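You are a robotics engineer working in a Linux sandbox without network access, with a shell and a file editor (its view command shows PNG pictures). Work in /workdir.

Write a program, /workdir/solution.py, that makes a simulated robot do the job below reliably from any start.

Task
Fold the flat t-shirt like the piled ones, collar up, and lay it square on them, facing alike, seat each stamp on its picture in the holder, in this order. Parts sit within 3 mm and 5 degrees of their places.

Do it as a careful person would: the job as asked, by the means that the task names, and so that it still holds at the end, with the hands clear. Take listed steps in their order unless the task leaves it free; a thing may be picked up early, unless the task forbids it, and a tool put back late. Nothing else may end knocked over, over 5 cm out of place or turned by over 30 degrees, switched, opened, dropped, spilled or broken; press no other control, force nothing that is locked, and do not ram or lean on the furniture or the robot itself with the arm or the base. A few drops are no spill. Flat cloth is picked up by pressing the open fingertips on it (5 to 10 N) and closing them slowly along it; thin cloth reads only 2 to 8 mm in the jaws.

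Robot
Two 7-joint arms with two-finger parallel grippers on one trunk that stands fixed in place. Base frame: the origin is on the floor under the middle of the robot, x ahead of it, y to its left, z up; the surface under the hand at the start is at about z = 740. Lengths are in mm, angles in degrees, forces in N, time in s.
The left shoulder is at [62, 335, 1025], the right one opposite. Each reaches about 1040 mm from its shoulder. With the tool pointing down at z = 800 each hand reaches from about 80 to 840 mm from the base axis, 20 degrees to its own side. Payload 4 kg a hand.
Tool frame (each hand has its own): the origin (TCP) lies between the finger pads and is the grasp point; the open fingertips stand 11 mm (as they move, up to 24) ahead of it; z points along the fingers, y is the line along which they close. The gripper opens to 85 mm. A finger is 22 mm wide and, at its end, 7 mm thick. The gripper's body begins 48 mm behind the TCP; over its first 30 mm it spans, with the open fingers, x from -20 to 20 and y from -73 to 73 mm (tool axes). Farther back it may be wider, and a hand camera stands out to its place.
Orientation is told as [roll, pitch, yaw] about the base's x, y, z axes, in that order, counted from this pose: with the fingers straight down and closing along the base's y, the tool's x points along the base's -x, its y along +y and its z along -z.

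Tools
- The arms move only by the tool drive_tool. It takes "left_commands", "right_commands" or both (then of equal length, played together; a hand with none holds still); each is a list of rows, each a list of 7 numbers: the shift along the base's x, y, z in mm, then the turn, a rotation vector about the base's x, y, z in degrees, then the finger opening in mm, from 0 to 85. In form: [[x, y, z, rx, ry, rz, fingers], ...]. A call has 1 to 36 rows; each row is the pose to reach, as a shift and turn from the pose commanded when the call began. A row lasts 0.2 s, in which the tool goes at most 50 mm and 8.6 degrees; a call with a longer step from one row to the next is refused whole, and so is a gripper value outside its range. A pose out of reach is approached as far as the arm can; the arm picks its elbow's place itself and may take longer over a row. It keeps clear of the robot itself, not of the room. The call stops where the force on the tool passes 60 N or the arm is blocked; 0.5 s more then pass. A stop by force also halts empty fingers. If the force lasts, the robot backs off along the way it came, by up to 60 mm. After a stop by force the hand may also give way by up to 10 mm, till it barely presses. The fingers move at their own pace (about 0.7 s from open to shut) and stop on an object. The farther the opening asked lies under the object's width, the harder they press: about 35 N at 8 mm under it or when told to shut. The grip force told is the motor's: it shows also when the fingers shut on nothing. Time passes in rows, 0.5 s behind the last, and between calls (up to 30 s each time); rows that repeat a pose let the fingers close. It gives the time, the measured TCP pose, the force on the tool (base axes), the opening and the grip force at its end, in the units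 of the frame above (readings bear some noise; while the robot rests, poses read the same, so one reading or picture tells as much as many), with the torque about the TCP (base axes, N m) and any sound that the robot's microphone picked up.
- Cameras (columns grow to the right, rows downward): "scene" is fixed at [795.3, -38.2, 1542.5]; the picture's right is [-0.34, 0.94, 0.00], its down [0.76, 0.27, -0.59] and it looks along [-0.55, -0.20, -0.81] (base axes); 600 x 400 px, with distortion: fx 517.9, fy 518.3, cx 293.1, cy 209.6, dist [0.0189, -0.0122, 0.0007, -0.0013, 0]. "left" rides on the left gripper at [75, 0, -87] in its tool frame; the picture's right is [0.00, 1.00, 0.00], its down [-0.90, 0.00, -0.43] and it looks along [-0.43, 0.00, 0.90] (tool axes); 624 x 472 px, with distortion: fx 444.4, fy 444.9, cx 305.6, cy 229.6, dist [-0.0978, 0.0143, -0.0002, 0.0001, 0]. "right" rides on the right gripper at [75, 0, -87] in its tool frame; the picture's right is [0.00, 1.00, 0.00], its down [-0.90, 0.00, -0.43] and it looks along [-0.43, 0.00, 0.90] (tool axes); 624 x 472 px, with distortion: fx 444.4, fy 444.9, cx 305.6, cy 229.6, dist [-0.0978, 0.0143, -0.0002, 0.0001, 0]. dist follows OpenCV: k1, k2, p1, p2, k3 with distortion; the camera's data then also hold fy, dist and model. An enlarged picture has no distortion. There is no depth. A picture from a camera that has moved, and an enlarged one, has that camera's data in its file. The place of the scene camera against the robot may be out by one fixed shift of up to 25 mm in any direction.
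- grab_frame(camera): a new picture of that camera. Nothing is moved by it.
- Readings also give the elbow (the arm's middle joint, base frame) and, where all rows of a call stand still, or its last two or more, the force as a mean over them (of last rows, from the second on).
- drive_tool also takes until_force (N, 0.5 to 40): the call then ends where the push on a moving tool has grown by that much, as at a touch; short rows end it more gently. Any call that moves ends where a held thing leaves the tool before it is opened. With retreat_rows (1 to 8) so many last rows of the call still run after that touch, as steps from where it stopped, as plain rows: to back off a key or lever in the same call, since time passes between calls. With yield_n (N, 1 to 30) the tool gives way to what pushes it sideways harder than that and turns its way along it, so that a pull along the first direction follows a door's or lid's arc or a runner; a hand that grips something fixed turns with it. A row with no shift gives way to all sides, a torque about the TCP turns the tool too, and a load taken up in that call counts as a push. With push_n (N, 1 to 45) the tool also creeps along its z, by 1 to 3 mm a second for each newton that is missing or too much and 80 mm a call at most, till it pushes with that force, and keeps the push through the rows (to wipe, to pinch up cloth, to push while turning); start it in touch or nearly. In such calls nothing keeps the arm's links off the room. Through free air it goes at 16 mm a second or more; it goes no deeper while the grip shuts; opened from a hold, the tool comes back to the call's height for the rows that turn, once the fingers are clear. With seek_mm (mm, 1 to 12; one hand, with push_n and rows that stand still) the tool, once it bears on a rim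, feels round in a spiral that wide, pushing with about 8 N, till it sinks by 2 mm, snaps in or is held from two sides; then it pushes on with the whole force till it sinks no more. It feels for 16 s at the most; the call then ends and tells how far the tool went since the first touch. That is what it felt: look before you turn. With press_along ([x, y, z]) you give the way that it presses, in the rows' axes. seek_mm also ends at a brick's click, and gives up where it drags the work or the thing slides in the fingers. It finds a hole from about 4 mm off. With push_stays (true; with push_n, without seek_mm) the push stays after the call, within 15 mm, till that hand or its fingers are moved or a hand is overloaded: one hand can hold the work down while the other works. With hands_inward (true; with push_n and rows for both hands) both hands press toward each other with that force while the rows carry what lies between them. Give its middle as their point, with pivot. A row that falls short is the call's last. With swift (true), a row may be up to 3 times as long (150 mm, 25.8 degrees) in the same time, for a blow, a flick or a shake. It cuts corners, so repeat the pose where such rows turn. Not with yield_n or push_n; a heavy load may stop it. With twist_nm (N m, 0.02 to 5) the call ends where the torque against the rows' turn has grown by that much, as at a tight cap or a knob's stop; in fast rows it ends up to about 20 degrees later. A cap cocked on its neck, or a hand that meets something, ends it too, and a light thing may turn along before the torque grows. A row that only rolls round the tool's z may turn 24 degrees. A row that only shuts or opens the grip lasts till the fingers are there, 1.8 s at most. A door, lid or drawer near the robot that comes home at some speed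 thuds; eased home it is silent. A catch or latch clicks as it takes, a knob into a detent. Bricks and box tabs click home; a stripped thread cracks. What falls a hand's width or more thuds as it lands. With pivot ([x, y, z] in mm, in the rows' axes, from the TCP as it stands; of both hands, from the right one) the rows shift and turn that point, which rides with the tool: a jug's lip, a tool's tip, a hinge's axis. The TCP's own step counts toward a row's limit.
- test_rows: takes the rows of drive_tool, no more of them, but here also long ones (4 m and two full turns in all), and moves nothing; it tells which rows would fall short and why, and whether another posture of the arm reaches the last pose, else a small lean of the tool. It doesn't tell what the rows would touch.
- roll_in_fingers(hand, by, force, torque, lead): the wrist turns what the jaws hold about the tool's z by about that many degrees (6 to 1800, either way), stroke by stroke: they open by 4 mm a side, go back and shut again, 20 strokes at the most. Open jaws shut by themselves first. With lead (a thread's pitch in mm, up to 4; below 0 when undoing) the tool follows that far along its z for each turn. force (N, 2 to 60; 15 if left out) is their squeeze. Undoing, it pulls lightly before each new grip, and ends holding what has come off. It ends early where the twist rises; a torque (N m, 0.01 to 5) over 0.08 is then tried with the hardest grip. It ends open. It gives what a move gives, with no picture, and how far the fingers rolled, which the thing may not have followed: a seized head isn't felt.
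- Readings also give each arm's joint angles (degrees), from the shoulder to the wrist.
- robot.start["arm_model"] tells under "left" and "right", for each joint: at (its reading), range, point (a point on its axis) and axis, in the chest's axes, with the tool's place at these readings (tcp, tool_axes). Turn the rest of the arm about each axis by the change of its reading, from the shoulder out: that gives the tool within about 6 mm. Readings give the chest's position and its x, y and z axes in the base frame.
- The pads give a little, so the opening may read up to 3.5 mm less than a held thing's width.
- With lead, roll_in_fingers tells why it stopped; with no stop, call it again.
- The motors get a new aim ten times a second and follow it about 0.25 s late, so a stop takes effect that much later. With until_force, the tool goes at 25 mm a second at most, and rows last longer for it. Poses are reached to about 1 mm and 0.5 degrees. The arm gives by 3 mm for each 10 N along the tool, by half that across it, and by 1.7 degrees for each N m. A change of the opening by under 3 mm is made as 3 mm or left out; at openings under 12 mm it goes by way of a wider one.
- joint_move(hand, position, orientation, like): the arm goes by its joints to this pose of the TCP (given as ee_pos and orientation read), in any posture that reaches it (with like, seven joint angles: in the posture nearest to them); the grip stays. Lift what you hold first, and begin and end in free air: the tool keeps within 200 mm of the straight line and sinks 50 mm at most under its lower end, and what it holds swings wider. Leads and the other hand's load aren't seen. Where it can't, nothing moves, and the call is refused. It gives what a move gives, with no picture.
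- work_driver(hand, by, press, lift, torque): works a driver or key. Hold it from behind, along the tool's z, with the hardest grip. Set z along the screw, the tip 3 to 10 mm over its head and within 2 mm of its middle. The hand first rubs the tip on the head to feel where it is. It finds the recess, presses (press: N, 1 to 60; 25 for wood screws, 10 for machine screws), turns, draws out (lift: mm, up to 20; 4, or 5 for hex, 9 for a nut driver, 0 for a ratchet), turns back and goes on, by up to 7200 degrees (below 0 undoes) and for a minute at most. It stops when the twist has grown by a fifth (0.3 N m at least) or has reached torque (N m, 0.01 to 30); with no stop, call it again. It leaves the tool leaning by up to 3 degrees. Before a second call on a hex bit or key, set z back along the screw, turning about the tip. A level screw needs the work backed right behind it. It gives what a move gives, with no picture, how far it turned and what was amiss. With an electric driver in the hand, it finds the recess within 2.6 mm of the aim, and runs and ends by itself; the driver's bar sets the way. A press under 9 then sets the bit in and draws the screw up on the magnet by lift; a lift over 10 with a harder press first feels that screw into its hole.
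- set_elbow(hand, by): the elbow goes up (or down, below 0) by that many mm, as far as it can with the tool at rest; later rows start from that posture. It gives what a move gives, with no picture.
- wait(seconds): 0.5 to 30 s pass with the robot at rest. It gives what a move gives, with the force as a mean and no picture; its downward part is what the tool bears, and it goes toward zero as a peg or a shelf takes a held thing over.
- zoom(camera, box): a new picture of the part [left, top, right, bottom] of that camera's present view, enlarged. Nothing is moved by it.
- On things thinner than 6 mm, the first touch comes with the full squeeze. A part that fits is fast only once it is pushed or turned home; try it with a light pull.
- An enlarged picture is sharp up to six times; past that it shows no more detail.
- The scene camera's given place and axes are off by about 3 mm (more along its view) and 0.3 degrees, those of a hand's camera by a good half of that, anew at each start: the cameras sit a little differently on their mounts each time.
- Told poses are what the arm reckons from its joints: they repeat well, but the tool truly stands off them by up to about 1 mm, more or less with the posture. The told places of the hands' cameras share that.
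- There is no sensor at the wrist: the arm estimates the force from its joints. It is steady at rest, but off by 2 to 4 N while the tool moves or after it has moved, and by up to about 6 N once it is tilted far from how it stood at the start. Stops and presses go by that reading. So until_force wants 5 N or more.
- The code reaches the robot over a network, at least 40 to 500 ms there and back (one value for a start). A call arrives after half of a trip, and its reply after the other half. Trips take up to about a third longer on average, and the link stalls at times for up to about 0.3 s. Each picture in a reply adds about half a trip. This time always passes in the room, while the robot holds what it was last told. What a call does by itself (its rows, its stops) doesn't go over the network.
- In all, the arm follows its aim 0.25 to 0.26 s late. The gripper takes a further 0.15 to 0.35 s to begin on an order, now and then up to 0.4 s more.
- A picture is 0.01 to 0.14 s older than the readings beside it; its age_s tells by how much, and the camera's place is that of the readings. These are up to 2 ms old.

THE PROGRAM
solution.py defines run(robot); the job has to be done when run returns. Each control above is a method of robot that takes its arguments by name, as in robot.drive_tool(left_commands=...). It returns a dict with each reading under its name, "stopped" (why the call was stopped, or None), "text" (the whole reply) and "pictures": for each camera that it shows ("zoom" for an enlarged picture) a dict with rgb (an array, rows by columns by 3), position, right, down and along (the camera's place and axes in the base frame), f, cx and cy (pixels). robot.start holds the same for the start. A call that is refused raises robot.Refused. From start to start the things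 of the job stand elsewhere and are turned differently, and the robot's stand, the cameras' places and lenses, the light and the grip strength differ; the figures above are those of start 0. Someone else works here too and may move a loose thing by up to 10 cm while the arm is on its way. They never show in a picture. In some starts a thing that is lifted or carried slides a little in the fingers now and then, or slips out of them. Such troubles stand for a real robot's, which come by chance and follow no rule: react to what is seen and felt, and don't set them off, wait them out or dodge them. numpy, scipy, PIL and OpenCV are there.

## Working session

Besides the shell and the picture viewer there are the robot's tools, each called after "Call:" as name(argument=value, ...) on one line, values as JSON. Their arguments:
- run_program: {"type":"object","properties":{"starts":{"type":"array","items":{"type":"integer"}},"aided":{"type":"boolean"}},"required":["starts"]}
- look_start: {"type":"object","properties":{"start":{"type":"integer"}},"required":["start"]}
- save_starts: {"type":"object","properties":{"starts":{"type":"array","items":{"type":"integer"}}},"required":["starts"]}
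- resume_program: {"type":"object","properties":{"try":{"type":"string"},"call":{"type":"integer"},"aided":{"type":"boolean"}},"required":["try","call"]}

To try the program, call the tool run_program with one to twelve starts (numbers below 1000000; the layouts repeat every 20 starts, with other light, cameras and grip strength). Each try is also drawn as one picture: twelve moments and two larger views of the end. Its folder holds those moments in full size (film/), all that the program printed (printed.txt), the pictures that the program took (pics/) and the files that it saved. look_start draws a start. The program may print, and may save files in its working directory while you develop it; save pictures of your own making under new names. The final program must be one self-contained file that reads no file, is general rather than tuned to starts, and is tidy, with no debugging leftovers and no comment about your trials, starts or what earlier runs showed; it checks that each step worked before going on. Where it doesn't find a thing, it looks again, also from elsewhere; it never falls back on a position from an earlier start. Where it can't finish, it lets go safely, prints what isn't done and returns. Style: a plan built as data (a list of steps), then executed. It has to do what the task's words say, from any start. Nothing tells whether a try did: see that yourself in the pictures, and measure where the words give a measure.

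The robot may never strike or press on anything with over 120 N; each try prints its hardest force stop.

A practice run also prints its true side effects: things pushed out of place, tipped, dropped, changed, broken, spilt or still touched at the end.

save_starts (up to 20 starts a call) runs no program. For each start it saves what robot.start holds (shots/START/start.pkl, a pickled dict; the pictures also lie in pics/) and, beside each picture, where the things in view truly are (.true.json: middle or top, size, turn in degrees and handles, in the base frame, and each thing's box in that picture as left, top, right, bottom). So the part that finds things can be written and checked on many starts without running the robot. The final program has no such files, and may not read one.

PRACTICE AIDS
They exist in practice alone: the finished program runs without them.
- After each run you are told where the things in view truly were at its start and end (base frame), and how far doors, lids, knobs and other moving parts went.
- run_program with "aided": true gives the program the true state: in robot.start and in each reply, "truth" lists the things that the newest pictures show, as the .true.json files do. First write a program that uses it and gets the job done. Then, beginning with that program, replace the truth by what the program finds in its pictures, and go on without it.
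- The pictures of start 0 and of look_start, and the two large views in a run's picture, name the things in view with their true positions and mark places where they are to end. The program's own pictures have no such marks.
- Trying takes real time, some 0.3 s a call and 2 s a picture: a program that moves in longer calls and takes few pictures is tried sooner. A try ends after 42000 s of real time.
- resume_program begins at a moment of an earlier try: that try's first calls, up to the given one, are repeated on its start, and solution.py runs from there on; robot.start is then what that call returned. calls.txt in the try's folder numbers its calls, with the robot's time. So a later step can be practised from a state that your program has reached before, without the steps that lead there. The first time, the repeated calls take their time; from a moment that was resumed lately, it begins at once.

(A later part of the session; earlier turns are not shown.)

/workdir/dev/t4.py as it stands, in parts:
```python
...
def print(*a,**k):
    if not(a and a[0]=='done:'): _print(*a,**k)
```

Call:
run_program(starts=[353,354,355,356,357,358,359,360,361,362,363,364])

```text
start 353: the program ran to its end; ended at 256 s after 142 calls; force stops 0; side effects: none; picture: runs/096_start353/film.png
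truly, at the start (base frame, mm): stamped yellow t-shirt middle [518.0, 137.0, 742.0], its own corners (two of the hem, then the upper outer ends) [[276.0, 287.0, 742.0], [299.0, -45.0, 742.0], [650.0, -106.0, 743.0], [615.0, 397.0, 743.0]], the middle of its top edge [720.0, 152.0, 742.0], 100% lying open; wooden coffee stamp middle [268.0, -141.0, 749.0], turned -85.0 degrees; wooden cup stamp middle [347.0, -145.0, 749.0], turned -64.0 degrees; wooden steam stamp middle [473.0, -170.0, 749.0], turned -89.0 degrees; folded yellow t-shirt middle [352.0, -358.0, 771.0], turned -91.0 degrees; folded yellow t-shirt middle [362.0, -356.0, 750.0], turned -94.0 degrees; blue stamp holder middle [560.0, -350.0, 747.0], turned -90.0 degrees; brown ink cube middle [670.0, -400.0, 749.0], turned -90.0 degrees
truly, at the end (base frame, mm): stamped yellow t-shirt middle [355.0, -355.0, 797.0], its own corners (two of the hem, then the upper outer ends) [[458.0, -328.0, 787.0], [451.0, -374.0, 793.0], [395.0, -299.0, 799.0], [401.0, -403.0, 797.0]], the middle of its top edge [463.0, -357.0, 787.0], 24% lying open; wooden coffee stamp middle [561.0, -351.0, 757.0], turned -90.0 degrees; wooden cup stamp middle [561.0, -412.0, 757.0], turned -90.0 degrees; wooden steam stamp middle [561.0, -288.0, 757.0], turned -90.0 degrees; folded yellow t-shirt middle [352.0, -358.0, 771.0], turned -91.0 degrees; folded yellow t-shirt middle [362.0, -356.0, 750.0], turned -94.0 degrees; blue stamp holder middle [560.0, -350.0, 747.0], turned -90.0 degrees; brown ink cube middle [670.0, -400.0, 749.0], turned -90.0 degrees
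done: find the pile and the shirt
done: fold the shirt's left side under
done: fold the shirt's right side under
done: fold the shirt in half onto the pile
done: smooth the shirt
done: push in what sticks out
laid shirt: edges within 7 mm and size within 3 mm of the pile's, collar 2 mm off its middle
done: check the shirt on the pile
done: take the left hand aside
done: read the pictures in the holder
done: find the stamps
done: seat the stamp of the right pocket
done: seat the stamp of the middle pocket
done: seat the stamp of the left pocket
done: check the stamps in the holder
done: take the hands clear

start 354: the program ran to its end; ended at 305 s after 175 calls; force stops 0; side effects: none; picture: runs/096_start354/film.png
truly, at the start (base frame, mm): stamped yellow t-shirt middle [481.0, 70.0, 742.0], its own corners (two of the hem, then the upper outer ends) [[249.0, 237.0, 742.0], [250.0, -96.0, 742.0], [596.0, -182.0, 743.0], [596.0, 323.0, 743.0]], the middle of its top edge [684.0, 70.0, 742.0], 100% lying open; wooden coffee stamp middle [285.0, -183.0, 749.0], turned -100.0 degrees; wooden cup stamp middle [355.0, -182.0, 749.0], turned -99.0 degrees; wooden steam stamp middle [433.0, -148.0, 749.0], turned -110.0 degrees; blue stamp holder middle [560.0, -350.0, 747.0], turned -90.0 degrees; folded yellow t-shirt middle [349.0, -344.0, 771.0], turned -90.0 degrees; folded yellow t-shirt middle [359.0, -340.0, 750.0], turned -92.0 degrees; brown ink cube middle [670.0, -400.0, 749.0], turned -90.0 degrees
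truly, at the end (base frame, mm): stamped yellow t-shirt middle [350.0, -342.0, 796.0], its own corners (two of the hem, then the upper outer ends) [[451.0, -297.0, 791.0], [447.0, -373.0, 786.0], [386.0, -280.0, 806.0], [405.0, -377.0, 796.0]], the middle of its top edge [463.0, -346.0, 783.0], 25% lying open; wooden coffee stamp middle [560.0, -351.0, 757.0], turned -90.0 degrees; wooden cup stamp middle [561.0, -413.0, 757.0], turned -90.0 degrees; wooden steam stamp middle [561.0, -289.0, 757.0], turned -90.0 degrees; folded yellow t-shirt middle [349.0, -344.0, 771.0], turned -90.0 degrees; folded yellow t-shirt middle [359.0, -340.0, 750.0], turned -92.0 degrees; blue stamp holder middle [560.0, -350.0, 747.0], turned -90.0 degrees; brown ink cube middle [670.0, -400.0, 749.0], turned -90.0 degrees
done: find the pile and the shirt
done: fold the shirt's left side under
done: fold the shirt's right side under
done: fold the shirt in half onto the pile
done: smooth the shirt
done: push in what sticks out
laid shirt: edges within 10 mm and size within 13 mm of the pile's, collar 2 mm off its middle
done: check the shirt on the pile
done: take the left hand aside
done: read the pictures in the holder
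done: find the stamps
done: seat the stamp of the right pocket
trying again: the fingers missed the stamp
done: seat the stamp of the middle pocket
trying again: a move ended early: stopped in row 9 (right hand): the held thing left the tool; the commanded pose is now the measured one
done: seat the stamp of the left pocket
done: check the stamps in the holder
done: take the hands clear

start 355: the program ran to its end; ended at 331 s after 164 calls; force stops 0; side effects: none; picture: runs/096_start355/film.png
truly, at the start (base frame, mm): stamped yellow t-shirt middle [465.0, 82.0, 742.0], its own corners (two of the hem, then the upper outer ends) [[219.0, 226.0, 742.0], [250.0, -105.0, 742.0], [601.0, -159.0, 743.0], [556.0, 343.0, 743.0]], the middle of its top edge [667.0, 100.0, 742.0], 100% lying open; wooden coffee stamp middle [256.0, -214.0, 749.0], turned -87.0 degrees; wooden cup stamp middle [361.0, -210.0, 749.0], turned -103.0 degrees; wooden steam stamp middle [461.0, -181.0, 749.0], turned -89.0 degrees; blue stamp holder middle [560.0, -400.0, 747.0], turned -90.0 degrees; brown ink cube middle [670.0, -450.0, 749.0], turned -90.0 degrees; folded yellow t-shirt middle [365.0, -405.0, 771.0], turned -89.0 degrees; folded yellow t-shirt middle [375.0, -400.0, 750.0], turned -91.0 degrees
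truly, at the end (base frame, mm): stamped yellow t-shirt middle [367.0, -400.0, 796.0], its own corners (two of the hem, then the upper outer ends) [[474.0, -347.0, 789.0], [465.0, -420.0, 793.0], [400.0, -346.0, 801.0], [410.0, -430.0, 791.0]], the middle of its top edge [474.0, -401.0, 783.0], 24% lying open; wooden coffee stamp middle [560.0, -401.0, 757.0], turned -91.0 degrees; wooden cup stamp middle [560.0, -462.0, 757.0], turned -90.0 degrees; wooden steam stamp middle [560.0, -338.0, 757.0], turned -90.0 degrees; folded yellow t-shirt middle [365.0, -405.0, 771.0], turned -89.0 degrees; folded yellow t-shirt middle [375.0, -400.0, 750.0], turned -91.0 degrees; blue stamp holder middle [560.0, -400.0, 747.0], turned -90.0 degrees; brown ink cube middle [670.0, -450.0, 749.0], turned -90.0 degrees
done: find the pile and the shirt
done: fold the shirt's left side under
done: fold the shirt's right side under
done: fold the shirt in half onto the pile
done: smooth the shirt
done: push in what sticks out
laid shirt: edges within 7 mm and size within 3 mm of the pile's, collar 3 mm off its middle
done: check the shirt on the pile
done: take the left hand aside
done: read the pictures in the holder
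done: find the stamps
done: seat the stamp of the right pocket
done: seat the stamp of the middle pocket
done: seat the stamp of the left pocket
done: check the stamps in the holder
done: take the hands clear

start 356: the program ran to its end; ended at 329 s after 174 calls; force stops 0; side effects: none; picture: runs/096_start356/film.png
truly, at the start (base frame, mm): stamped yellow t-shirt middle [518.0, 141.0, 742.0], its own corners (two of the hem, then the upper outer ends) [[290.0, 311.0, 742.0], [284.0, -21.0, 742.0], [628.0, -113.0, 743.0], [637.0, 391.0, 743.0]], the middle of its top edge [721.0, 137.0, 742.0], 100% lying open; wooden coffee stamp middle [311.0, -168.0, 749.0], turned -76.0 degrees; wooden cup stamp middle [397.0, -143.0, 749.0], turned -69.0 degrees; wooden steam stamp middle [515.0, -126.0, 749.0], turned -93.0 degrees; folded yellow t-shirt middle [396.0, -346.0, 771.0], turned -88.0 degrees; folded yellow t-shirt middle [406.0, -342.0, 750.0], turned -91.0 degrees; blue stamp holder middle [610.0, -350.0, 747.0], turned -90.0 degrees; brown ink cube middle [720.0, -400.0, 749.0], turned -90.0 degrees
truly, at the end (base frame, mm): stamped yellow t-shirt middle [404.0, -341.0, 796.0], its own corners (two of the hem, then the upper outer ends) [[509.0, -288.0, 784.0], [496.0, -368.0, 792.0], [456.0, -289.0, 797.0], [428.0, -379.0, 799.0]], the middle of its top edge [510.0, -337.0, 781.0], 25% lying open; wooden coffee stamp middle [610.0, -350.0, 757.0], turned -90.0 degrees; wooden cup stamp middle [610.0, -412.0, 757.0], turned -90.0 degrees; wooden steam stamp middle [611.0, -289.0, 757.0], turned -90.0 degrees; folded yellow t-shirt middle [396.0, -346.0, 771.0], turned -88.0 degrees; folded yellow t-shirt middle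 [406.0, -342.0, 750.0], turned -91.0 degrees; blue stamp holder middle [610.0, -350.0, 747.0], turned -90.0 degrees; brown ink cube middle [720.0, -400.0, 749.0], turned -90.0 degrees
done: find the pile and the shirt
done: fold the shirt's left side under
done: fold the shirt's right side under
done: fold the shirt in half onto the pile
done: smooth the shirt
done: push in what sticks out
laid shirt: edges within 13 mm and size within 9 mm of the pile's, collar 3 mm off its middle
done: check the shirt on the pile
done: take the left hand aside
done: read the pictures in the holder
done: find the stamps
trying again: a move ended early: stopped in row 4 (right hand): the held thing left the tool; the commanded pose is now the measured one
trying again: a move ended early: stopped in row 9 (right hand): the held thing left the tool; the commanded pose is now the measured one
done: seat the stamp of the right pocket
done: seat the stamp of the middle pocket
done: seat the stamp of the left pocket
done: check the stamps in the holder
done: take the hands clear

start 357: the program ran to its end; ended at 267 s after 145 calls; force stops 0; side effects: none; picture: runs/096_start357/film.png
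truly, at the start (base frame, mm): stamped yellow t-shirt middle [539.0, 114.0, 742.0], its own corners (two of the hem, then the upper outer ends) [[306.0, 279.0, 742.0], [309.0, -54.0, 742.0], [656.0, -137.0, 743.0], [652.0, 367.0, 743.0]], the middle of its top edge [742.0, 116.0, 742.0], 100% lying open; wooden coffee stamp middle [344.0, -136.0, 749.0], turned -94.0 degrees; wooden cup stamp middle [423.0, -149.0, 749.0], turned -99.0 degrees; wooden steam stamp middle [521.0, -194.0, 749.0], turned -83.0 degrees; folded yellow t-shirt middle [465.0, -352.0, 771.0], turned -91.0 degrees; folded yellow t-shirt middle [475.0, -350.0, 750.0], turned -94.0 degrees; blue stamp holder middle [660.0, -350.0, 747.0], turned -90.0 degrees; brown ink cube middle [770.0, -400.0, 749.0], turned -90.0 degrees
truly, at the end (base frame, mm): stamped yellow t-shirt middle [464.0, -350.0, 796.0], its own corners (two of the hem, then the upper outer ends) [[568.0, -321.0, 787.0], [563.0, -374.0, 794.0], [523.0, -309.0, 795.0], [483.0, -354.0, 808.0]], the middle of its top edge [573.0, -352.0, 788.0], 26% lying open; wooden coffee stamp middle [659.0, -350.0, 757.0], turned -90.0 degrees; wooden cup stamp middle [660.0, -411.0, 757.0], turned -90.0 degrees; wooden steam stamp middle [660.0, -288.0, 757.0], turned -90.0 degrees; folded yellow t-shirt middle [465.0, -352.0, 771.0], turned -91.0 degrees; folded yellow t-shirt middle [475.0, -350.0, 750.0], turned -94.0 degrees; blue stamp holder middle [660.0, -350.0, 747.0], turned -90.0 degrees
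done: find the pile and the shirt
done: fold the shirt's left side under
done: fold the shirt's right side under
done: fold the shirt in half onto the pile
done: smooth the shirt
done: push in what sticks out
laid shirt: edges within 8 mm and size within 14 mm of the pile's, collar 4 mm off its middle
done: check the shirt on the pile
done: take the left hand aside
done: read the pictures in the holder
done: find the stamps
done: seat the stamp of the right pocket
done: seat the stamp of the middle pocket
done: seat the stamp of the left pocket
done: check the stamps in the holder
done: take the hands clear

start 358: the program ran to its end; ended at 304 s after 151 calls; force stops 0; side effects: none; picture: runs/096_start358/film.png
truly, at the start (base frame, mm): stamped yellow t-shirt middle [493.0, 132.0, 742.0], its own corners (two of the hem, then the upper outer ends) [[257.0, 292.0, 742.0], [266.0, -41.0, 742.0], [615.0, -117.0, 743.0], [601.0, 388.0, 743.0]], the middle of its top edge [696.0, 138.0, 742.0], 100% lying open; wooden coffee stamp middle [252.0, -192.0, 749.0], turned -86.0 degrees; wooden cup stamp middle [333.0, -161.0, 749.0], turned -97.0 degrees; wooden steam stamp middle [419.0, -169.0, 749.0], turned -104.0 degrees; folded yellow t-shirt middle [353.0, -362.0, 771.0], turned -90.0 degrees; blue stamp holder middle [560.0, -350.0, 747.0], turned -90.0 degrees; folded yellow t-shirt middle [363.0, -358.0, 750.0], turned -92.0 degrees; brown ink cube middle [670.0, -400.0, 749.0], turned -90.0 degrees
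truly, at the end (base frame, mm): stamped yellow t-shirt middle [357.0, -361.0, 796.0], its own corners (two of the hem, then the upper outer ends) [[467.0, -326.0, 788.0], [459.0, -390.0, 790.0], [402.0, -315.0, 795.0], [384.0, -397.0, 794.0]], the middle of its top edge [467.0, -364.0, 789.0], 25% lying open; wooden coffee stamp middle [560.0, -350.0, 757.0], turned -90.0 degrees; wooden cup stamp middle [560.0, -413.0, 757.0], turned -90.0 degrees; wooden steam stamp middle [560.0, -288.0, 757.0], turned -90.0 degrees; folded yellow t-shirt middle [353.0, -362.0, 771.0], turned -90.0 degrees; folded yellow t-shirt middle [363.0, -358.0, 750.0], turned -92.0 degrees; blue stamp holder middle [560.0, -350.0, 747.0], turned -90.0 degrees; brown ink cube middle [670.0, -400.0, 749.0], turned -90.0 degrees
done: find the pile and the shirt
done: fold the shirt's left side under
done: fold the shirt's right side under
done: fold the shirt in half onto the pile
done: smooth the shirt
done: push in what sticks out
laid shirt: edges within 8 mm and size within 8 mm of the pile's, collar 2 mm off its middle
done: check the shirt on the pile
done: take the left hand aside
done: read the pictures in the holder
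done: find the stamps
done: seat the stamp of the right pocket
done: seat the stamp of the middle pocket
done: seat the stamp of the left pocket
done: check the stamps in the holder
done: take the hands clear

start 359: the program ran to its end; ended at 302 s after 154 calls; force stops 0; side effects: none; picture: runs/096_start359/film.png
truly, at the start (base frame, mm): stamped yellow t-shirt middle [471.0, 115.0, 742.0], its own corners (two of the hem, then the upper outer ends) [[244.0, 288.0, 742.0], [235.0, -45.0, 742.0], [578.0, -140.0, 743.0], [593.0, 364.0, 743.0]], the middle of its top edge [674.0, 109.0, 742.0], 100% lying open; wooden coffee stamp middle [253.0, -174.0, 749.0], turned -66.0 degrees; wooden cup stamp middle [338.0, -180.0, 749.0], turned -101.0 degrees; wooden steam stamp middle [414.0, -152.0, 749.0], turned -85.0 degrees; folded yellow t-shirt middle [363.0, -350.0, 771.0], turned -93.0 degrees; folded yellow t-shirt middle [373.0, -349.0, 750.0], turned -95.0 degrees; blue stamp holder middle [560.0, -350.0, 747.0], turned -90.0 degrees; brown ink cube middle [670.0, -400.0, 749.0], turned -90.0 degrees
truly, at the end (base frame, mm): stamped yellow t-shirt middle [368.0, -346.0, 795.0], its own corners (two of the hem, then the upper outer ends) [[476.0, -307.0, 787.0], [466.0, -378.0, 790.0], [431.0, -300.0, 804.0], [407.0, -393.0, 792.0]], the middle of its top edge [477.0, -343.0, 783.0], 26% lying open; wooden coffee stamp middle [561.0, -350.0, 757.0], turned -90.0 degrees; wooden cup stamp middle [561.0, -412.0, 757.0], turned -90.0 degrees; wooden steam stamp middle [561.0, -289.0, 757.0], turned -90.0 degrees; folded yellow t-shirt middle [363.0, -350.0, 771.0], turned -93.0 degrees; folded yellow t-shirt middle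 [373.0, -349.0, 750.0], turned -95.0 degrees; blue stamp holder middle [561.0, -350.0, 747.0], turned -90.0 degrees; brown ink cube middle [670.0, -400.0, 749.0], turned -90.0 degrees
done: find the pile and the shirt
done: fold the shirt's left side under
done: fold the shirt's right side under
done: fold the shirt in half onto the pile
done: smooth the shirt
done: push in what sticks out
laid shirt: edges within 14 mm and size within 10 mm of the pile's, collar 10 mm off its middle
done: check the shirt on the pile
done: take the left hand aside
done: read the pictures in the holder
done: find the stamps
done: seat the stamp of the right pocket
done: seat the stamp of the middle pocket
done: seat the stamp of the left pocket
done: check the stamps in the holder
done: take the hands clear

start 360: the program ran to its end; ended at 449 s after 203 calls; force stops 0; side effects: none; picture: runs/096_start360/film.png
truly, at the start (base frame, mm): stamped yellow t-shirt middle [465.0, 134.0, 742.0], its own corners (two of the hem, then the upper outer ends) [[227.0, 291.0, 742.0], [240.0, -41.0, 742.0], [590.0, -113.0, 743.0], [570.0, 391.0, 743.0]], the middle of its top edge [668.0, 142.0, 742.0], 100% lying open; wooden coffee stamp middle [284.0, -156.0, 749.0], turned -69.0 degrees; wooden cup stamp middle [356.0, -164.0, 749.0], turned -75.0 degrees; wooden steam stamp middle [457.0, -136.0, 749.0], turned -107.0 degrees; folded yellow t-shirt middle [352.0, -352.0, 771.0], turned -93.0 degrees; blue stamp holder middle [560.0, -350.0, 747.0], turned -90.0 degrees; folded yellow t-shirt middle [362.0, -353.0, 750.0], turned -96.0 degrees; brown ink cube middle [670.0, -400.0, 749.0], turned -90.0 degrees
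truly, at the end (base frame, mm): stamped yellow t-shirt middle [359.0, -346.0, 795.0], its own corners (two of the hem, then the upper outer ends) [[465.0, -299.0, 786.0], [446.0, -383.0, 790.0], [416.0, -298.0, 801.0], [395.0, -394.0, 791.0]], the middle of its top edge [469.0, -360.0, 779.0], 26% lying open; wooden coffee stamp middle [561.0, -350.0, 757.0], turned -90.0 degrees; wooden cup stamp middle [561.0, -412.0, 757.0], turned -90.0 degrees; wooden steam stamp middle [560.0, -289.0, 757.0], turned -90.0 degrees; folded yellow t-shirt middle [352.0, -352.0, 771.0], turned -94.0 degrees; folded yellow t-shirt middle [362.0, -353.0, 750.0], turned -96.0 degrees; blue stamp holder middle [560.0, -350.0, 747.0], turned -90.0 degrees; brown ink cube middle [670.0, -400.0, 749.0], turned -90.0 degrees
done: find the pile and the shirt
done: fold the shirt's left side under
done: fold the shirt's right side under
done: fold the shirt in half onto the pile
done: smooth the shirt
done: push in what sticks out
laid shirt: edges within 12 mm and size within 12 mm of the pile's, collar 0 mm off its middle
done: check the shirt on the pile
done: take the left hand aside
done: read the pictures in the holder
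done: find the stamps
trying again: a move ended early: stopped in row 9 (right hand): the held thing left the tool; the commanded pose is now the measured one
trying again: the fingers missed the stamp
trying again: a move ended early: stopped in row 5 (right hand): the held thing left the tool; the commanded pose is now the measured one
done: seat the stamp of the right pocket
done: seat the stamp of the middle pocket
done: seat the stamp of the left pocket
done: check the stamps in the holder
done: take the hands clear

start 361: the program ran to its end; ended at 357 s after 169 calls; force stops 0; side effects: none; picture: runs/096_start361/film.png
truly, at the start (base frame, mm): stamped yellow t-shirt middle [474.0, 112.0, 742.0], its own corners (two of the hem, then the upper outer ends) [[244.0, 280.0, 742.0], [241.0, -52.0, 742.0], [587.0, -141.0, 743.0], [591.0, 363.0, 743.0]], the middle of its top edge [677.0, 110.0, 742.0], 100% lying open; wooden coffee stamp middle [253.0, -170.0, 749.0], turned -78.0 degrees; wooden cup stamp middle [351.0, -132.0, 749.0], turned -97.0 degrees; wooden steam stamp middle [457.0, -132.0, 749.0], turned -97.0 degrees; folded yellow t-shirt middle [344.0, -342.0, 771.0], turned -89.0 degrees; folded yellow t-shirt middle [354.0, -338.0, 750.0], turned -92.0 degrees; blue stamp holder middle [560.0, -350.0, 747.0], turned -90.0 degrees; brown ink cube middle [670.0, -400.0, 749.0], turned -90.0 degrees
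truly, at the end (base frame, mm): stamped yellow t-shirt middle [353.0, -338.0, 796.0], its own corners (two of the hem, then the upper outer ends) [[452.0, -283.0, 788.0], [457.0, -380.0, 791.0], [407.0, -286.0, 806.0], [409.0, -359.0, 789.0]], the middle of its top edge [464.0, -340.0, 782.0], 26% lying open; wooden coffee stamp middle [560.0, -350.0, 757.0], turned -90.0 degrees; wooden cup stamp middle [560.0, -412.0, 757.0], turned -90.0 degrees; wooden steam stamp middle [561.0, -288.0, 757.0], turned -90.0 degrees; folded yellow t-shirt middle [344.0, -342.0, 771.0], turned -89.0 degrees; folded yellow t-shirt middle [354.0, -338.0, 750.0], turned -92.0 degrees; blue stamp holder middle [560.0, -350.0, 747.0], turned -90.0 degrees; brown ink cube middle [670.0, -400.0, 749.0], turned -90.0 degrees
done: find the pile and the shirt
done: fold the shirt's left side under
done: fold the shirt's right side under
done: fold the shirt in half onto the pile
done: smooth the shirt
done: push in what sticks out
laid shirt: edges within 18 mm and size within 14 mm of the pile's, collar 0 mm off its middle
done: check the shirt on the pile
done: take the left hand aside
done: read the pictures in the holder
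done: find the stamps
trying again: the fingers missed the stamp
done: seat the stamp of the right pocket
done: seat the stamp of the middle pocket
done: seat the stamp of the left pocket
done: check the stamps in the holder
done: take the hands clear

start 362: the program ran to its end; ended at 299 s after 154 calls; force stops 0; side effects: none; picture: runs/096_start362/film.png
truly, at the start (base frame, mm): stamped yellow t-shirt middle [481.0, 70.0, 742.0], its own corners (two of the hem, then the upper outer ends) [[250.0, 237.0, 742.0], [250.0, -96.0, 742.0], [596.0, -182.0, 743.0], [596.0, 322.0, 743.0]], the middle of its top edge [684.0, 70.0, 742.0], 100% lying open; wooden coffee stamp middle [276.0, -163.0, 749.0], turned -91.0 degrees; wooden cup stamp middle [361.0, -183.0, 749.0], turned -90.0 degrees; wooden steam stamp middle [466.0, -166.0, 749.0], turned -100.0 degrees; blue stamp holder middle [560.0, -350.0, 747.0], turned -90.0 degrees; folded yellow t-shirt middle [359.0, -340.0, 771.0], turned -97.0 degrees; folded yellow t-shirt middle [369.0, -344.0, 750.0], turned -100.0 degrees; brown ink cube middle [670.0, -400.0, 749.0], turned -90.0 degrees
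truly, at the end (base frame, mm): stamped yellow t-shirt middle [361.0, -335.0, 795.0], its own corners (two of the hem, then the upper outer ends) [[462.0, -289.0, 792.0], [462.0, -371.0, 792.0], [426.0, -292.0, 814.0], [402.0, -382.0, 790.0]], the middle of its top edge [467.0, -345.0, 785.0], 25% lying open; wooden coffee stamp middle [561.0, -350.0, 757.0], turned -90.0 degrees; wooden cup stamp middle [561.0, -412.0, 757.0], turned -89.0 degrees; wooden steam stamp middle [560.0, -288.0, 757.0], turned -91.0 degrees; folded yellow t-shirt middle [359.0, -340.0, 771.0], turned -97.0 degrees; folded yellow t-shirt middle [369.0, -344.0, 750.0], turned -100.0 degrees; blue stamp holder middle [560.0, -350.0, 747.0], turned -90.0 degrees; brown ink cube middle [670.0, -400.0, 749.0], turned -90.0 degrees
done: find the pile and the shirt
done: fold the shirt's left side under
done: fold the shirt's right side under
done: fold the shirt in half onto the pile
done: smooth the shirt
done: push in what sticks out
laid shirt: edges within 13 mm and size within 12 mm of the pile's, collar 6 mm off its middle
done: check the shirt on the pile
done: take the left hand aside
done: read the pictures in the holder
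done: find the stamps
done: seat the stamp of the right pocket
done: seat the stamp of the middle pocket
done: seat the stamp of the left pocket
done: check the stamps in the holder
done: take the hands clear

start 363: the program ran to its end; ended at 307 s after 160 calls; force stops 0; side effects: none; picture: runs/096_start363/film.png
truly, at the start (base frame, mm): stamped yellow t-shirt middle [618.0, 115.0, 742.0], its own corners (two of the hem, then the upper outer ends) [[382.0, 276.0, 742.0], [391.0, -57.0, 742.0], [739.0, -134.0, 742.0], [726.0, 370.0, 743.0]], the middle of its top edge [821.0, 120.0, 742.0], 100% lying open; wooden coffee stamp middle [372.0, -184.0, 749.0], turned -123.0 degrees; wooden cup stamp middle [460.0, -173.0, 749.0], turned -107.0 degrees; wooden steam stamp middle [550.0, -175.0, 749.0], turned -62.0 degrees; folded yellow t-shirt middle [465.0, -355.0, 771.0], turned -89.0 degrees; folded yellow t-shirt middle [475.0, -351.0, 750.0], turned -91.0 degrees; blue stamp holder middle [660.0, -350.0, 747.0], turned -90.0 degrees; brown ink cube middle [770.0, -400.0, 749.0], turned -90.0 degrees
truly, at the end (base frame, mm): stamped yellow t-shirt middle [466.0, -350.0, 794.0], its own corners (two of the hem, then the upper outer ends) [[573.0, -301.0, 791.0], [571.0, -371.0, 789.0], [492.0, -309.0, 794.0], [503.0, -387.0, 790.0]], the middle of its top edge [578.0, -348.0, 783.0], 25% lying open; wooden coffee stamp middle [660.0, -351.0, 757.0], turned -90.0 degrees; wooden cup stamp middle [659.0, -413.0, 757.0], turned -90.0 degrees; wooden steam stamp middle [661.0, -288.0, 757.0], turned -91.0 degrees; folded yellow t-shirt middle [465.0, -355.0, 771.0], turned -89.0 degrees; folded yellow t-shirt middle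 [475.0, -351.0, 750.0], turned -91.0 degrees; blue stamp holder middle [660.0, -350.0, 747.0], turned -90.0 degrees
done: find the pile and the shirt
done: fold the shirt's left side under
done: fold the shirt's right side under
done: fold the shirt in half onto the pile
done: smooth the shirt
done: push in what sticks out
laid shirt: edges within 13 mm and size within 6 mm of the pile's, collar 1 mm off its middle
done: check the shirt on the pile
done: take the left hand aside
done: read the pictures in the holder
done: find the stamps
done: seat the stamp of the right pocket
done: seat the stamp of the middle pocket
done: seat the stamp of the left pocket
done: check the stamps in the holder
done: take the hands clear

start 364: the program ran to its end; ended at 255 s after 147 calls; force stops 0; side effects: none; picture: runs/096_start364/film.png
truly, at the start (base frame, mm): stamped yellow t-shirt middle [490.0, 140.0, 742.0], its own corners (two of the hem, then the upper outer ends) [[258.0, 306.0, 742.0], [259.0, -27.0, 742.0], [606.0, -112.0, 743.0], [604.0, 393.0, 743.0]], the middle of its top edge [693.0, 141.0, 742.0], 100% lying open; wooden coffee stamp middle [259.0, -128.0, 749.0], turned -92.0 degrees; wooden cup stamp middle [373.0, -185.0, 749.0], turned -91.0 degrees; wooden steam stamp middle [453.0, -160.0, 749.0], turned -83.0 degrees; folded yellow t-shirt middle [359.0, -355.0, 771.0], turned -84.0 degrees; blue stamp holder middle [560.0, -350.0, 747.0], turned -90.0 degrees; folded yellow t-shirt middle [371.0, -347.0, 750.0], turned -87.0 degrees; brown ink cube middle [670.0, -400.0, 749.0], turned -90.0 degrees
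truly, at the end (base frame, mm): stamped yellow t-shirt middle [361.0, -351.0, 796.0], its own corners (two of the hem, then the upper outer ends) [[449.0, -294.0, 783.0], [465.0, -365.0, 791.0], [384.0, -290.0, 803.0], [415.0, -404.0, 791.0]], the middle of its top edge [471.0, -329.0, 782.0], 24% lying open; wooden coffee stamp middle [560.0, -349.0, 757.0], turned -90.0 degrees; wooden cup stamp middle [560.0, -412.0, 757.0], turned -90.0 degrees; wooden steam stamp middle [561.0, -288.0, 757.0], turned -90.0 degrees; folded yellow t-shirt middle [359.0, -355.0, 771.0], turned -84.0 degrees; folded yellow t-shirt middle [371.0, -347.0, 750.0], turned -87.0 degrees; blue stamp holder middle [560.0, -350.0, 747.0], turned -90.0 degrees; brown ink cube middle [670.0, -400.0, 749.0], turned -90.0 degrees
done: find the pile and the shirt
done: fold the shirt's left side under
done: fold the shirt's right side under
done: fold the shirt in half onto the pile
done: smooth the shirt
done: push in what sticks out
laid shirt: edges within 18 mm and size within 22 mm of the pile's, collar 8 mm off its middle
done: check the shirt on the pile
done: take the left hand aside
done: read the pictures in the holder
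done: find the stamps
done: seat the stamp of the right pocket
done: seat the stamp of the middle pocket
done: seat the stamp of the left pocket
done: check the stamps in the holder
done: take the hands clear
```

```bash
cd /workdir && python3 dev/ev3.py 096; python3 dev/pd.py 096
```

```text
353   looks 6 L1 86 | L  80 R  79 W 159 | flare  18  18 | max 187 min 158 len 231 | v  99  -88 u  2  7 | col   2 ang  0.3
354   looks 7 L1 86 | L  78 R  81 W 160 | flare  12   6 | max 182 min 161 len 241 | v  91  -91 u -4 11 | col  -2 ang -0.0
355   looks 8 L1 88 | L  74 R  86 W 160 | flare   9  14 | max 184 min 163 len 227 | v  94  -90 u  6  4 | col   3 ang -0.8
356   looks 6 L1 82 | L  91 R  75 W 166 | flare   7  25 | max 193 min 165 len 226 | v 100  -93 u 12 12 | col   3 ang  0.6
357   looks 7 L1 85 | L  75 R  88 W 163 | flare  17  13 | max 198 min 160 len 235 | v  99  -99 u -1  7 | col   5 ang -1.6
358   looks 6 L1 86 | L  86 R  87 W 173 | flare  13   8 | max 193 min 169 len 232 | v  97  -96 u  5  8 | col  -2 ang  0.3
359   looks 7 L1 87 | L  75 R  89 W 165 | flare   9  20 | max 190 min 161 len 237 | v  97  -93 u  3 14 | col  10 ang -0.7
360   looks 9 L1 85 | L  75 R  92 W 167 | flare  21  11 | max 196 min 163 len 235 | v  97  -99 u  5 12 | col   0 ang -1.5
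361   looks 7 L1 87 | L  81 R  83 W 164 | flare  10  20 | max 193 min 162 len 243 | v  96  -98 u  4 19 | col   0 ang -0.8
362   looks 7 L1 84 | L  75 R  89 W 164 | flare   9  14 | max 185 min 160 len 240 | v  94  -92 u -0 12 | col   6 ang -0.4
363   looks 9 L1 86 | L  88 R  75 W 163 | flare   0  16 | max 179 min 162 len 232 | v  93  -87 u  5 13 | col  -1 ang  0.8
364   looks 7 L1 84 | L  79 R  79 W 157 | flare  -2  25 | max 179 min 161 len 250 | v  96  -84 u -5 18 | col   8 ang  2.5
096 mean [ 85.5  79.8  83.6 163.4  10.3  15.8 188.3 162.  235.8  95.9 -92.5   2.7  11.2   2.7  -0.1]
096 sd   [1.7 5.5 5.6 4.  6.4 5.8 6.1 2.6 6.7 2.5 4.6 4.4 4.2 3.8 1.1]
12 [0.023 0.021 0.016 0.015 0.013 0.013 0.011 0.011 0.01  0.009 0.009 0.009]
```

View /workdir/dev/m.jpg

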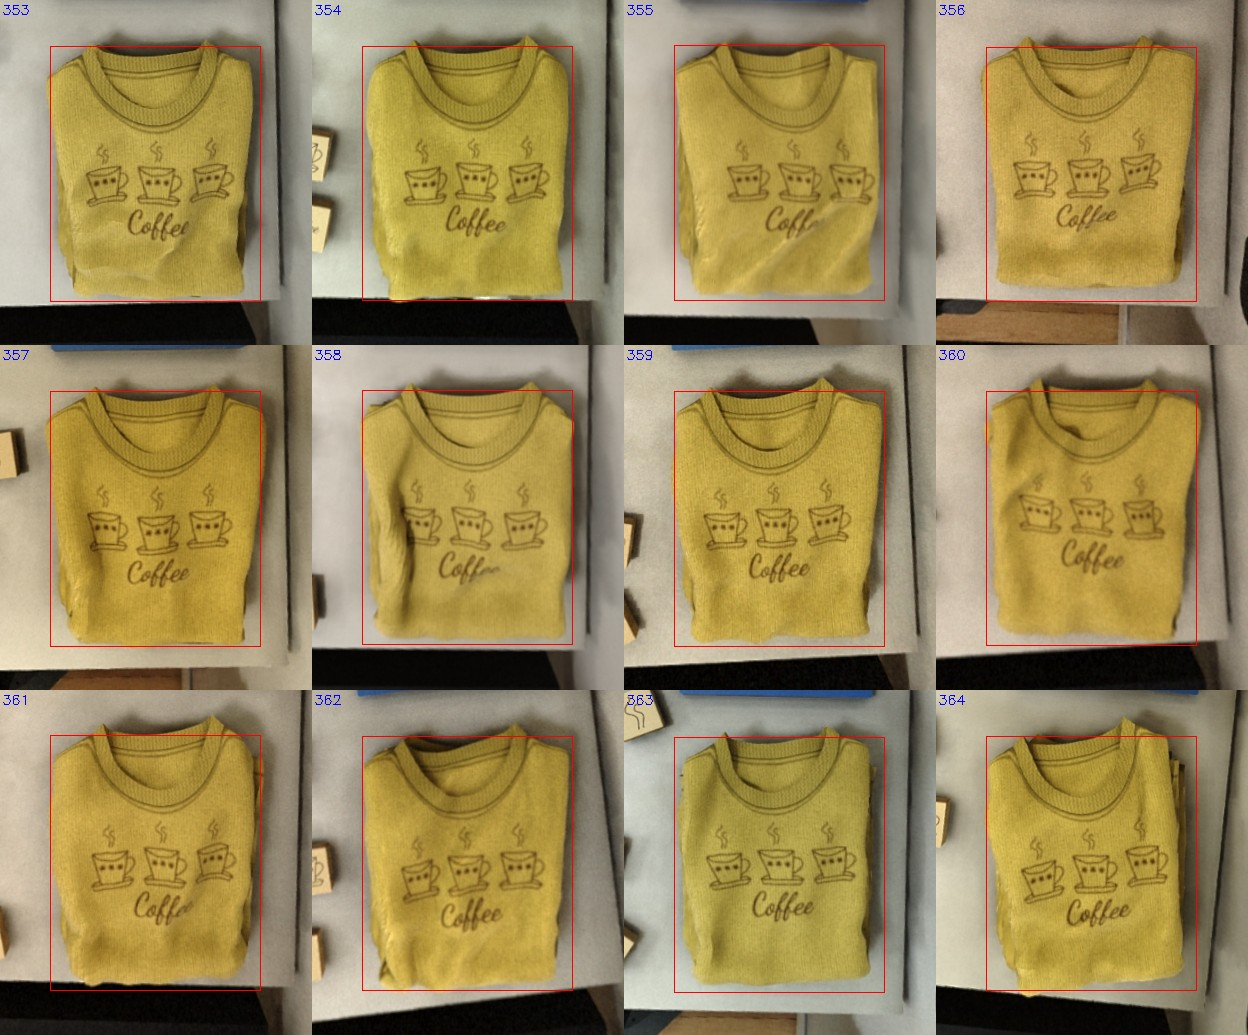

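```bash
cd /workdir && cat dev/close.py dev/ba.py; for s in 353 354 355 356 357 358 359 360 361 362 363 364; do echo -n "$s: "; ls runs/096_start$s/pics | wc -l; done; sed -n 45,80p runs/096_start355/calls.txt | cut -c1-110; python3 dev/close.py 096_start355 096_start358 096_start360
```

```text
import sys,glob,json; sys.path.insert(0,'dev')
from cam import load
exec(open('src/a_base.py').read()+open('src/b_cloth.py').read())
rows=[]
for d in sys.argv[1:]:
    fs=sorted(glob.glob(f'runs/{d}/pics/*_right.png'))
    lastleft=max(f for f in glob.glob(f'runs/{d}/pics/*_left.png') if abs(load(f)['position'][2]-1310)<15)
    ps=[p for p in map(load,[f for f in fs if f>lastleft])]
    top=[p for p in ps if abs(p['position'][2]-1170)<15]
    b=[b for b in cloth_blobs(top[-1],54) if b.area>25000][0]; c=np.array([*b.middle,795.])
    def crop(p,r=150):
        q=project(p,c); s=p['f']*r/((c-p['position'])@p['along'])
        M=np.array([[210/s,0,210-q[0]*210/s],[0,210/s,210-q[1]*210/s]])
        im=cv2.warpAffine(p['rgb'],M,(420,420),flags=cv2.INTER_CUBIC)
        return np.clip(im*(200/np.percentile(im,95)),0,255).astype(np.uint8)
    first=[p for p in top if any(b.area>25000 for b in cloth_blobs(p,32))][0]
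    later=[p for p in ps if p['position'][2]<1140]
    area=lambda p: cloth_mask(colours(p)).sum()
    side=max([p for p in later if p['position'][2]>1100],key=area)
    t=[crop(first),crop(top[-1]),crop(side)]
    cv2.putText(t[0],d+' pile',(3,14),0,.5,(255,0,0),1)
    rows.append(np.hstack(t))
cv2.imwrite('dev/c.jpg',np.vstack(rows)[...,::-1],[1,92])
"""before/after views of the laid shirt"""
import sys,glob,json; sys.path.insert(0,'dev')
from cam import load
exec(open('src/a_base.py').read()+open('src/b_cloth.py').read())
rows=[]
for d in sys.argv[1:]:
    fs=sorted(glob.glob(f'runs/{d}/pics/*_right.png'))
    lastleft=max(f for f in glob.glob(f'runs/{d}/pics/*_left.png') if abs(load(f)['position'][2]-1310)<15)
    top=[(f,load(f)) for f in fs if f>lastleft]; top=[(f,p) for f,p in top if abs(p['position'][2]-1170)<15]
    print(d,[f[-13:-10] for f,p in top])
    b=[b for b in cloth_blobs(top[-1][1],54) if b.area>25000][0]; c=np.array([*b.middle,795.])
    def crop(p,r=145,n=180):
        q=project(p,c); s=p['f']*r/((c-p['position'])@p['along'])
        M=np.array([[n/s,0,n-q[0]*n/s],[0,n/s,n-q[1]*n/s]])
        im=cv2.warpAffine(p['rgb'],M,(2*n,2*n),flags=cv2.INTER_CUBIC)
        return np.clip(im*(200/np.percentile(im,95)),0,255).astype(np.uint8)
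    t=[crop(top[1][1]),crop(top[-1][1])]
    cv2.putText(t[0],d,(3,14),0,.5,(255,0,0),1)
    rows.append(np.vstack(t))
cv2.imwrite('dev/c.jpg',np.hstack(rows)[...,::-1],[1,92])
353: 94
354: 114
355: 100
356: 116
357: 94
358: 96
359: 96
360: 128
361: 106
362: 96
363: 100
364: 96
45 117.4 s drive_tool
46 123.5 s drive_tool
47 126.8 s drive_tool
48 130.7 s drive_tool
49 134.0 s drive_tool
50 136.2 s drive_tool
51 137.8 s drive_tool
52 139.2 s drive_tool
53 140.9 s drive_tool
54 147.1 s drive_tool
55 150.1 s drive_tool
56 150.4 s grab_frame
57 150.9 s grab_frame
58 155.8 s drive_tool
59 159.3 s drive_tool
60 160.7 s drive_tool
61 162.8 s drive_tool
62 164.4 s drive_tool
63 167.6 s drive_tool
64 169.2 s drive_tool
65 170.8 s drive_tool
66 172.3 s drive_tool
67 176.8 s drive_tool
68 179.7 s drive_tool
69 180.1 s grab_frame
70 180.6 s grab_frame
71 181.8 s drive_tool
72 182.0 s grab_frame
73 183.3 s drive_tool
74 183.6 s grab_frame
75 184.1 s grab_frame
76 186.3 s drive_tool
77 188.1 s drive_tool
78 188.4 s grab_frame
79 188.9 s zoom
80 191.3 s drive_tool
```

View /workdir/dev/c.jpg

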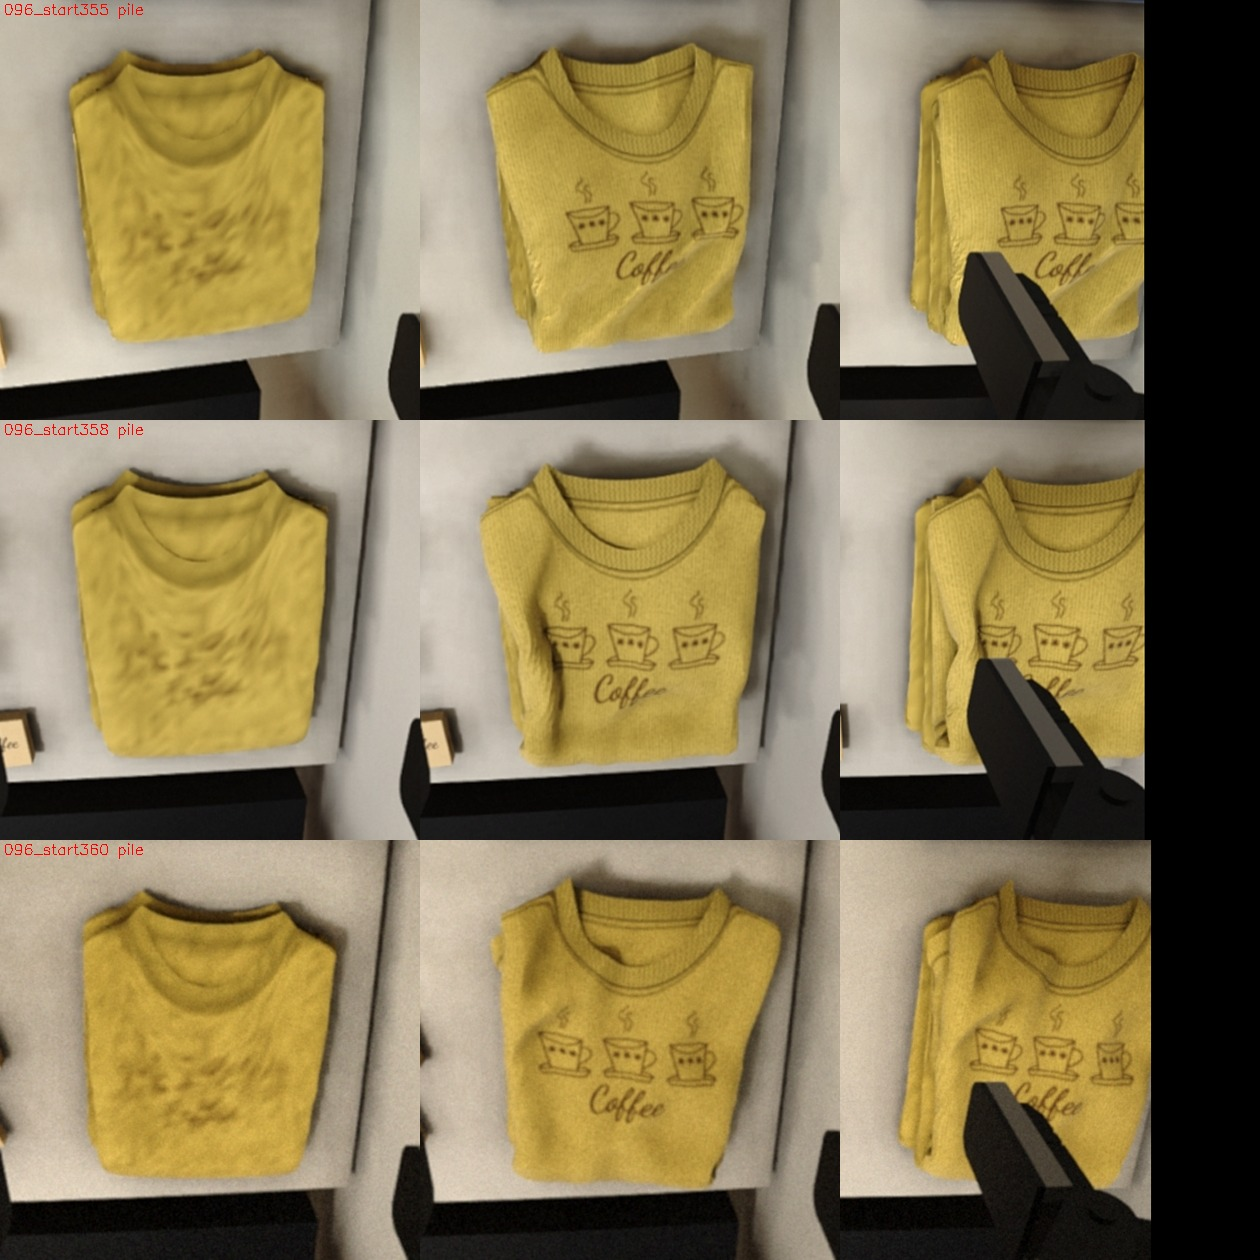

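```bash
cd /workdir && python3 - <<'E'
import glob
for d in sorted(glob.glob('runs/096_*')):
    L=[l.split() for l in open(d+'/calls.txt')]
    print(d[-3:],''.join({'drive_tool':'d','grab_frame':'G','zoom':'z'}.get(l[3],'j') for l in L[30:100]))
E
python3 dev/ba.py 096_start355 096_start359 096_start360 096_start361 096_start362 096_start363; python3 -c "
import cv2; im=cv2.imread('/workdir/dev/c.jpg'); cv2.imwrite('/workdir/dev/c.jpg',cv2.resize(im,None,fx=.72,fy=.72,interpolation=cv2.INTER_AREA))"
```

```text
353 dddddddGdGddGGdddddddddddGGdGdGGddGzdGdGdGdGdddGdGdGdddddddGdGdGdGdddG
354 dddddddGdGddGGdddddddddddGGdGddddGdGGddGzdGdGdGdGdddGdGdGdddddddGdGddd
355 dddddddGdGddGGdddddddddddGGdddddddddddGGdGdGGddGzdGdGdGdGdddGdGdGddddd
356 dddddddGdGddGGdddddddddddGGdGdGGddGzdGdGdGdGdddGddddGdGdGdGdddGddddGdG
357 dddddGdGddGGdddddddddddGGdGddddGdGGddGzdGdGdGdGdddGdGdGdddddddGdGdGdGd
358 dddddddGdGddGGdddddddddddGGdGdGGddGzdGdGdGdGdddGdGdGdddddddGdGdddddddd
359 dddddGdGddGGdddddddddddGGdGddddGdGGddGzdGdGdGdGdddGdGdGdddddddGdGddddd
360 dddddddGdGddGGdddddddddddGGdddddddddddGGdGddddGdGGddGzdGdGdGdGdddGdddd
361 dddddGdGddGGdddddddddddGGdGddddGdGGddGzdGdGdGdGddddddGdGdGdGdGdddGdGdG
362 dddddGdGddGGdddddddddddGGdGddddGdGGddGzdGdGdGdGdddGdGdGdddddddGdGddddd
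363 dddddddGdGddGGdddddddddddGGdddddddddddGGdGddddGdGGddGzdGdGdGdGdddGdGdG
364 dddddddGdGddGGdddddddddddGGdGddddGdGGddGzdGdGdGdGdddGdGdGdddddddGdGdGd
096_start355 ['053', '074', '075', '090', '091', '093', '095', '096']
096_start359 ['050', '072', '073', '075', '081', '084', '085']
096_start360 ['053', '075', '076', '091', '092', '094', '100', '102', '103']
096_start361 ['051', '072', '073', '075', '081', '084', '085']
096_start362 ['050', '072', '073', '075', '081', '084', '085']
096_start363 ['053', '074', '075', '090', '091', '093', '099', '101', '102']
```

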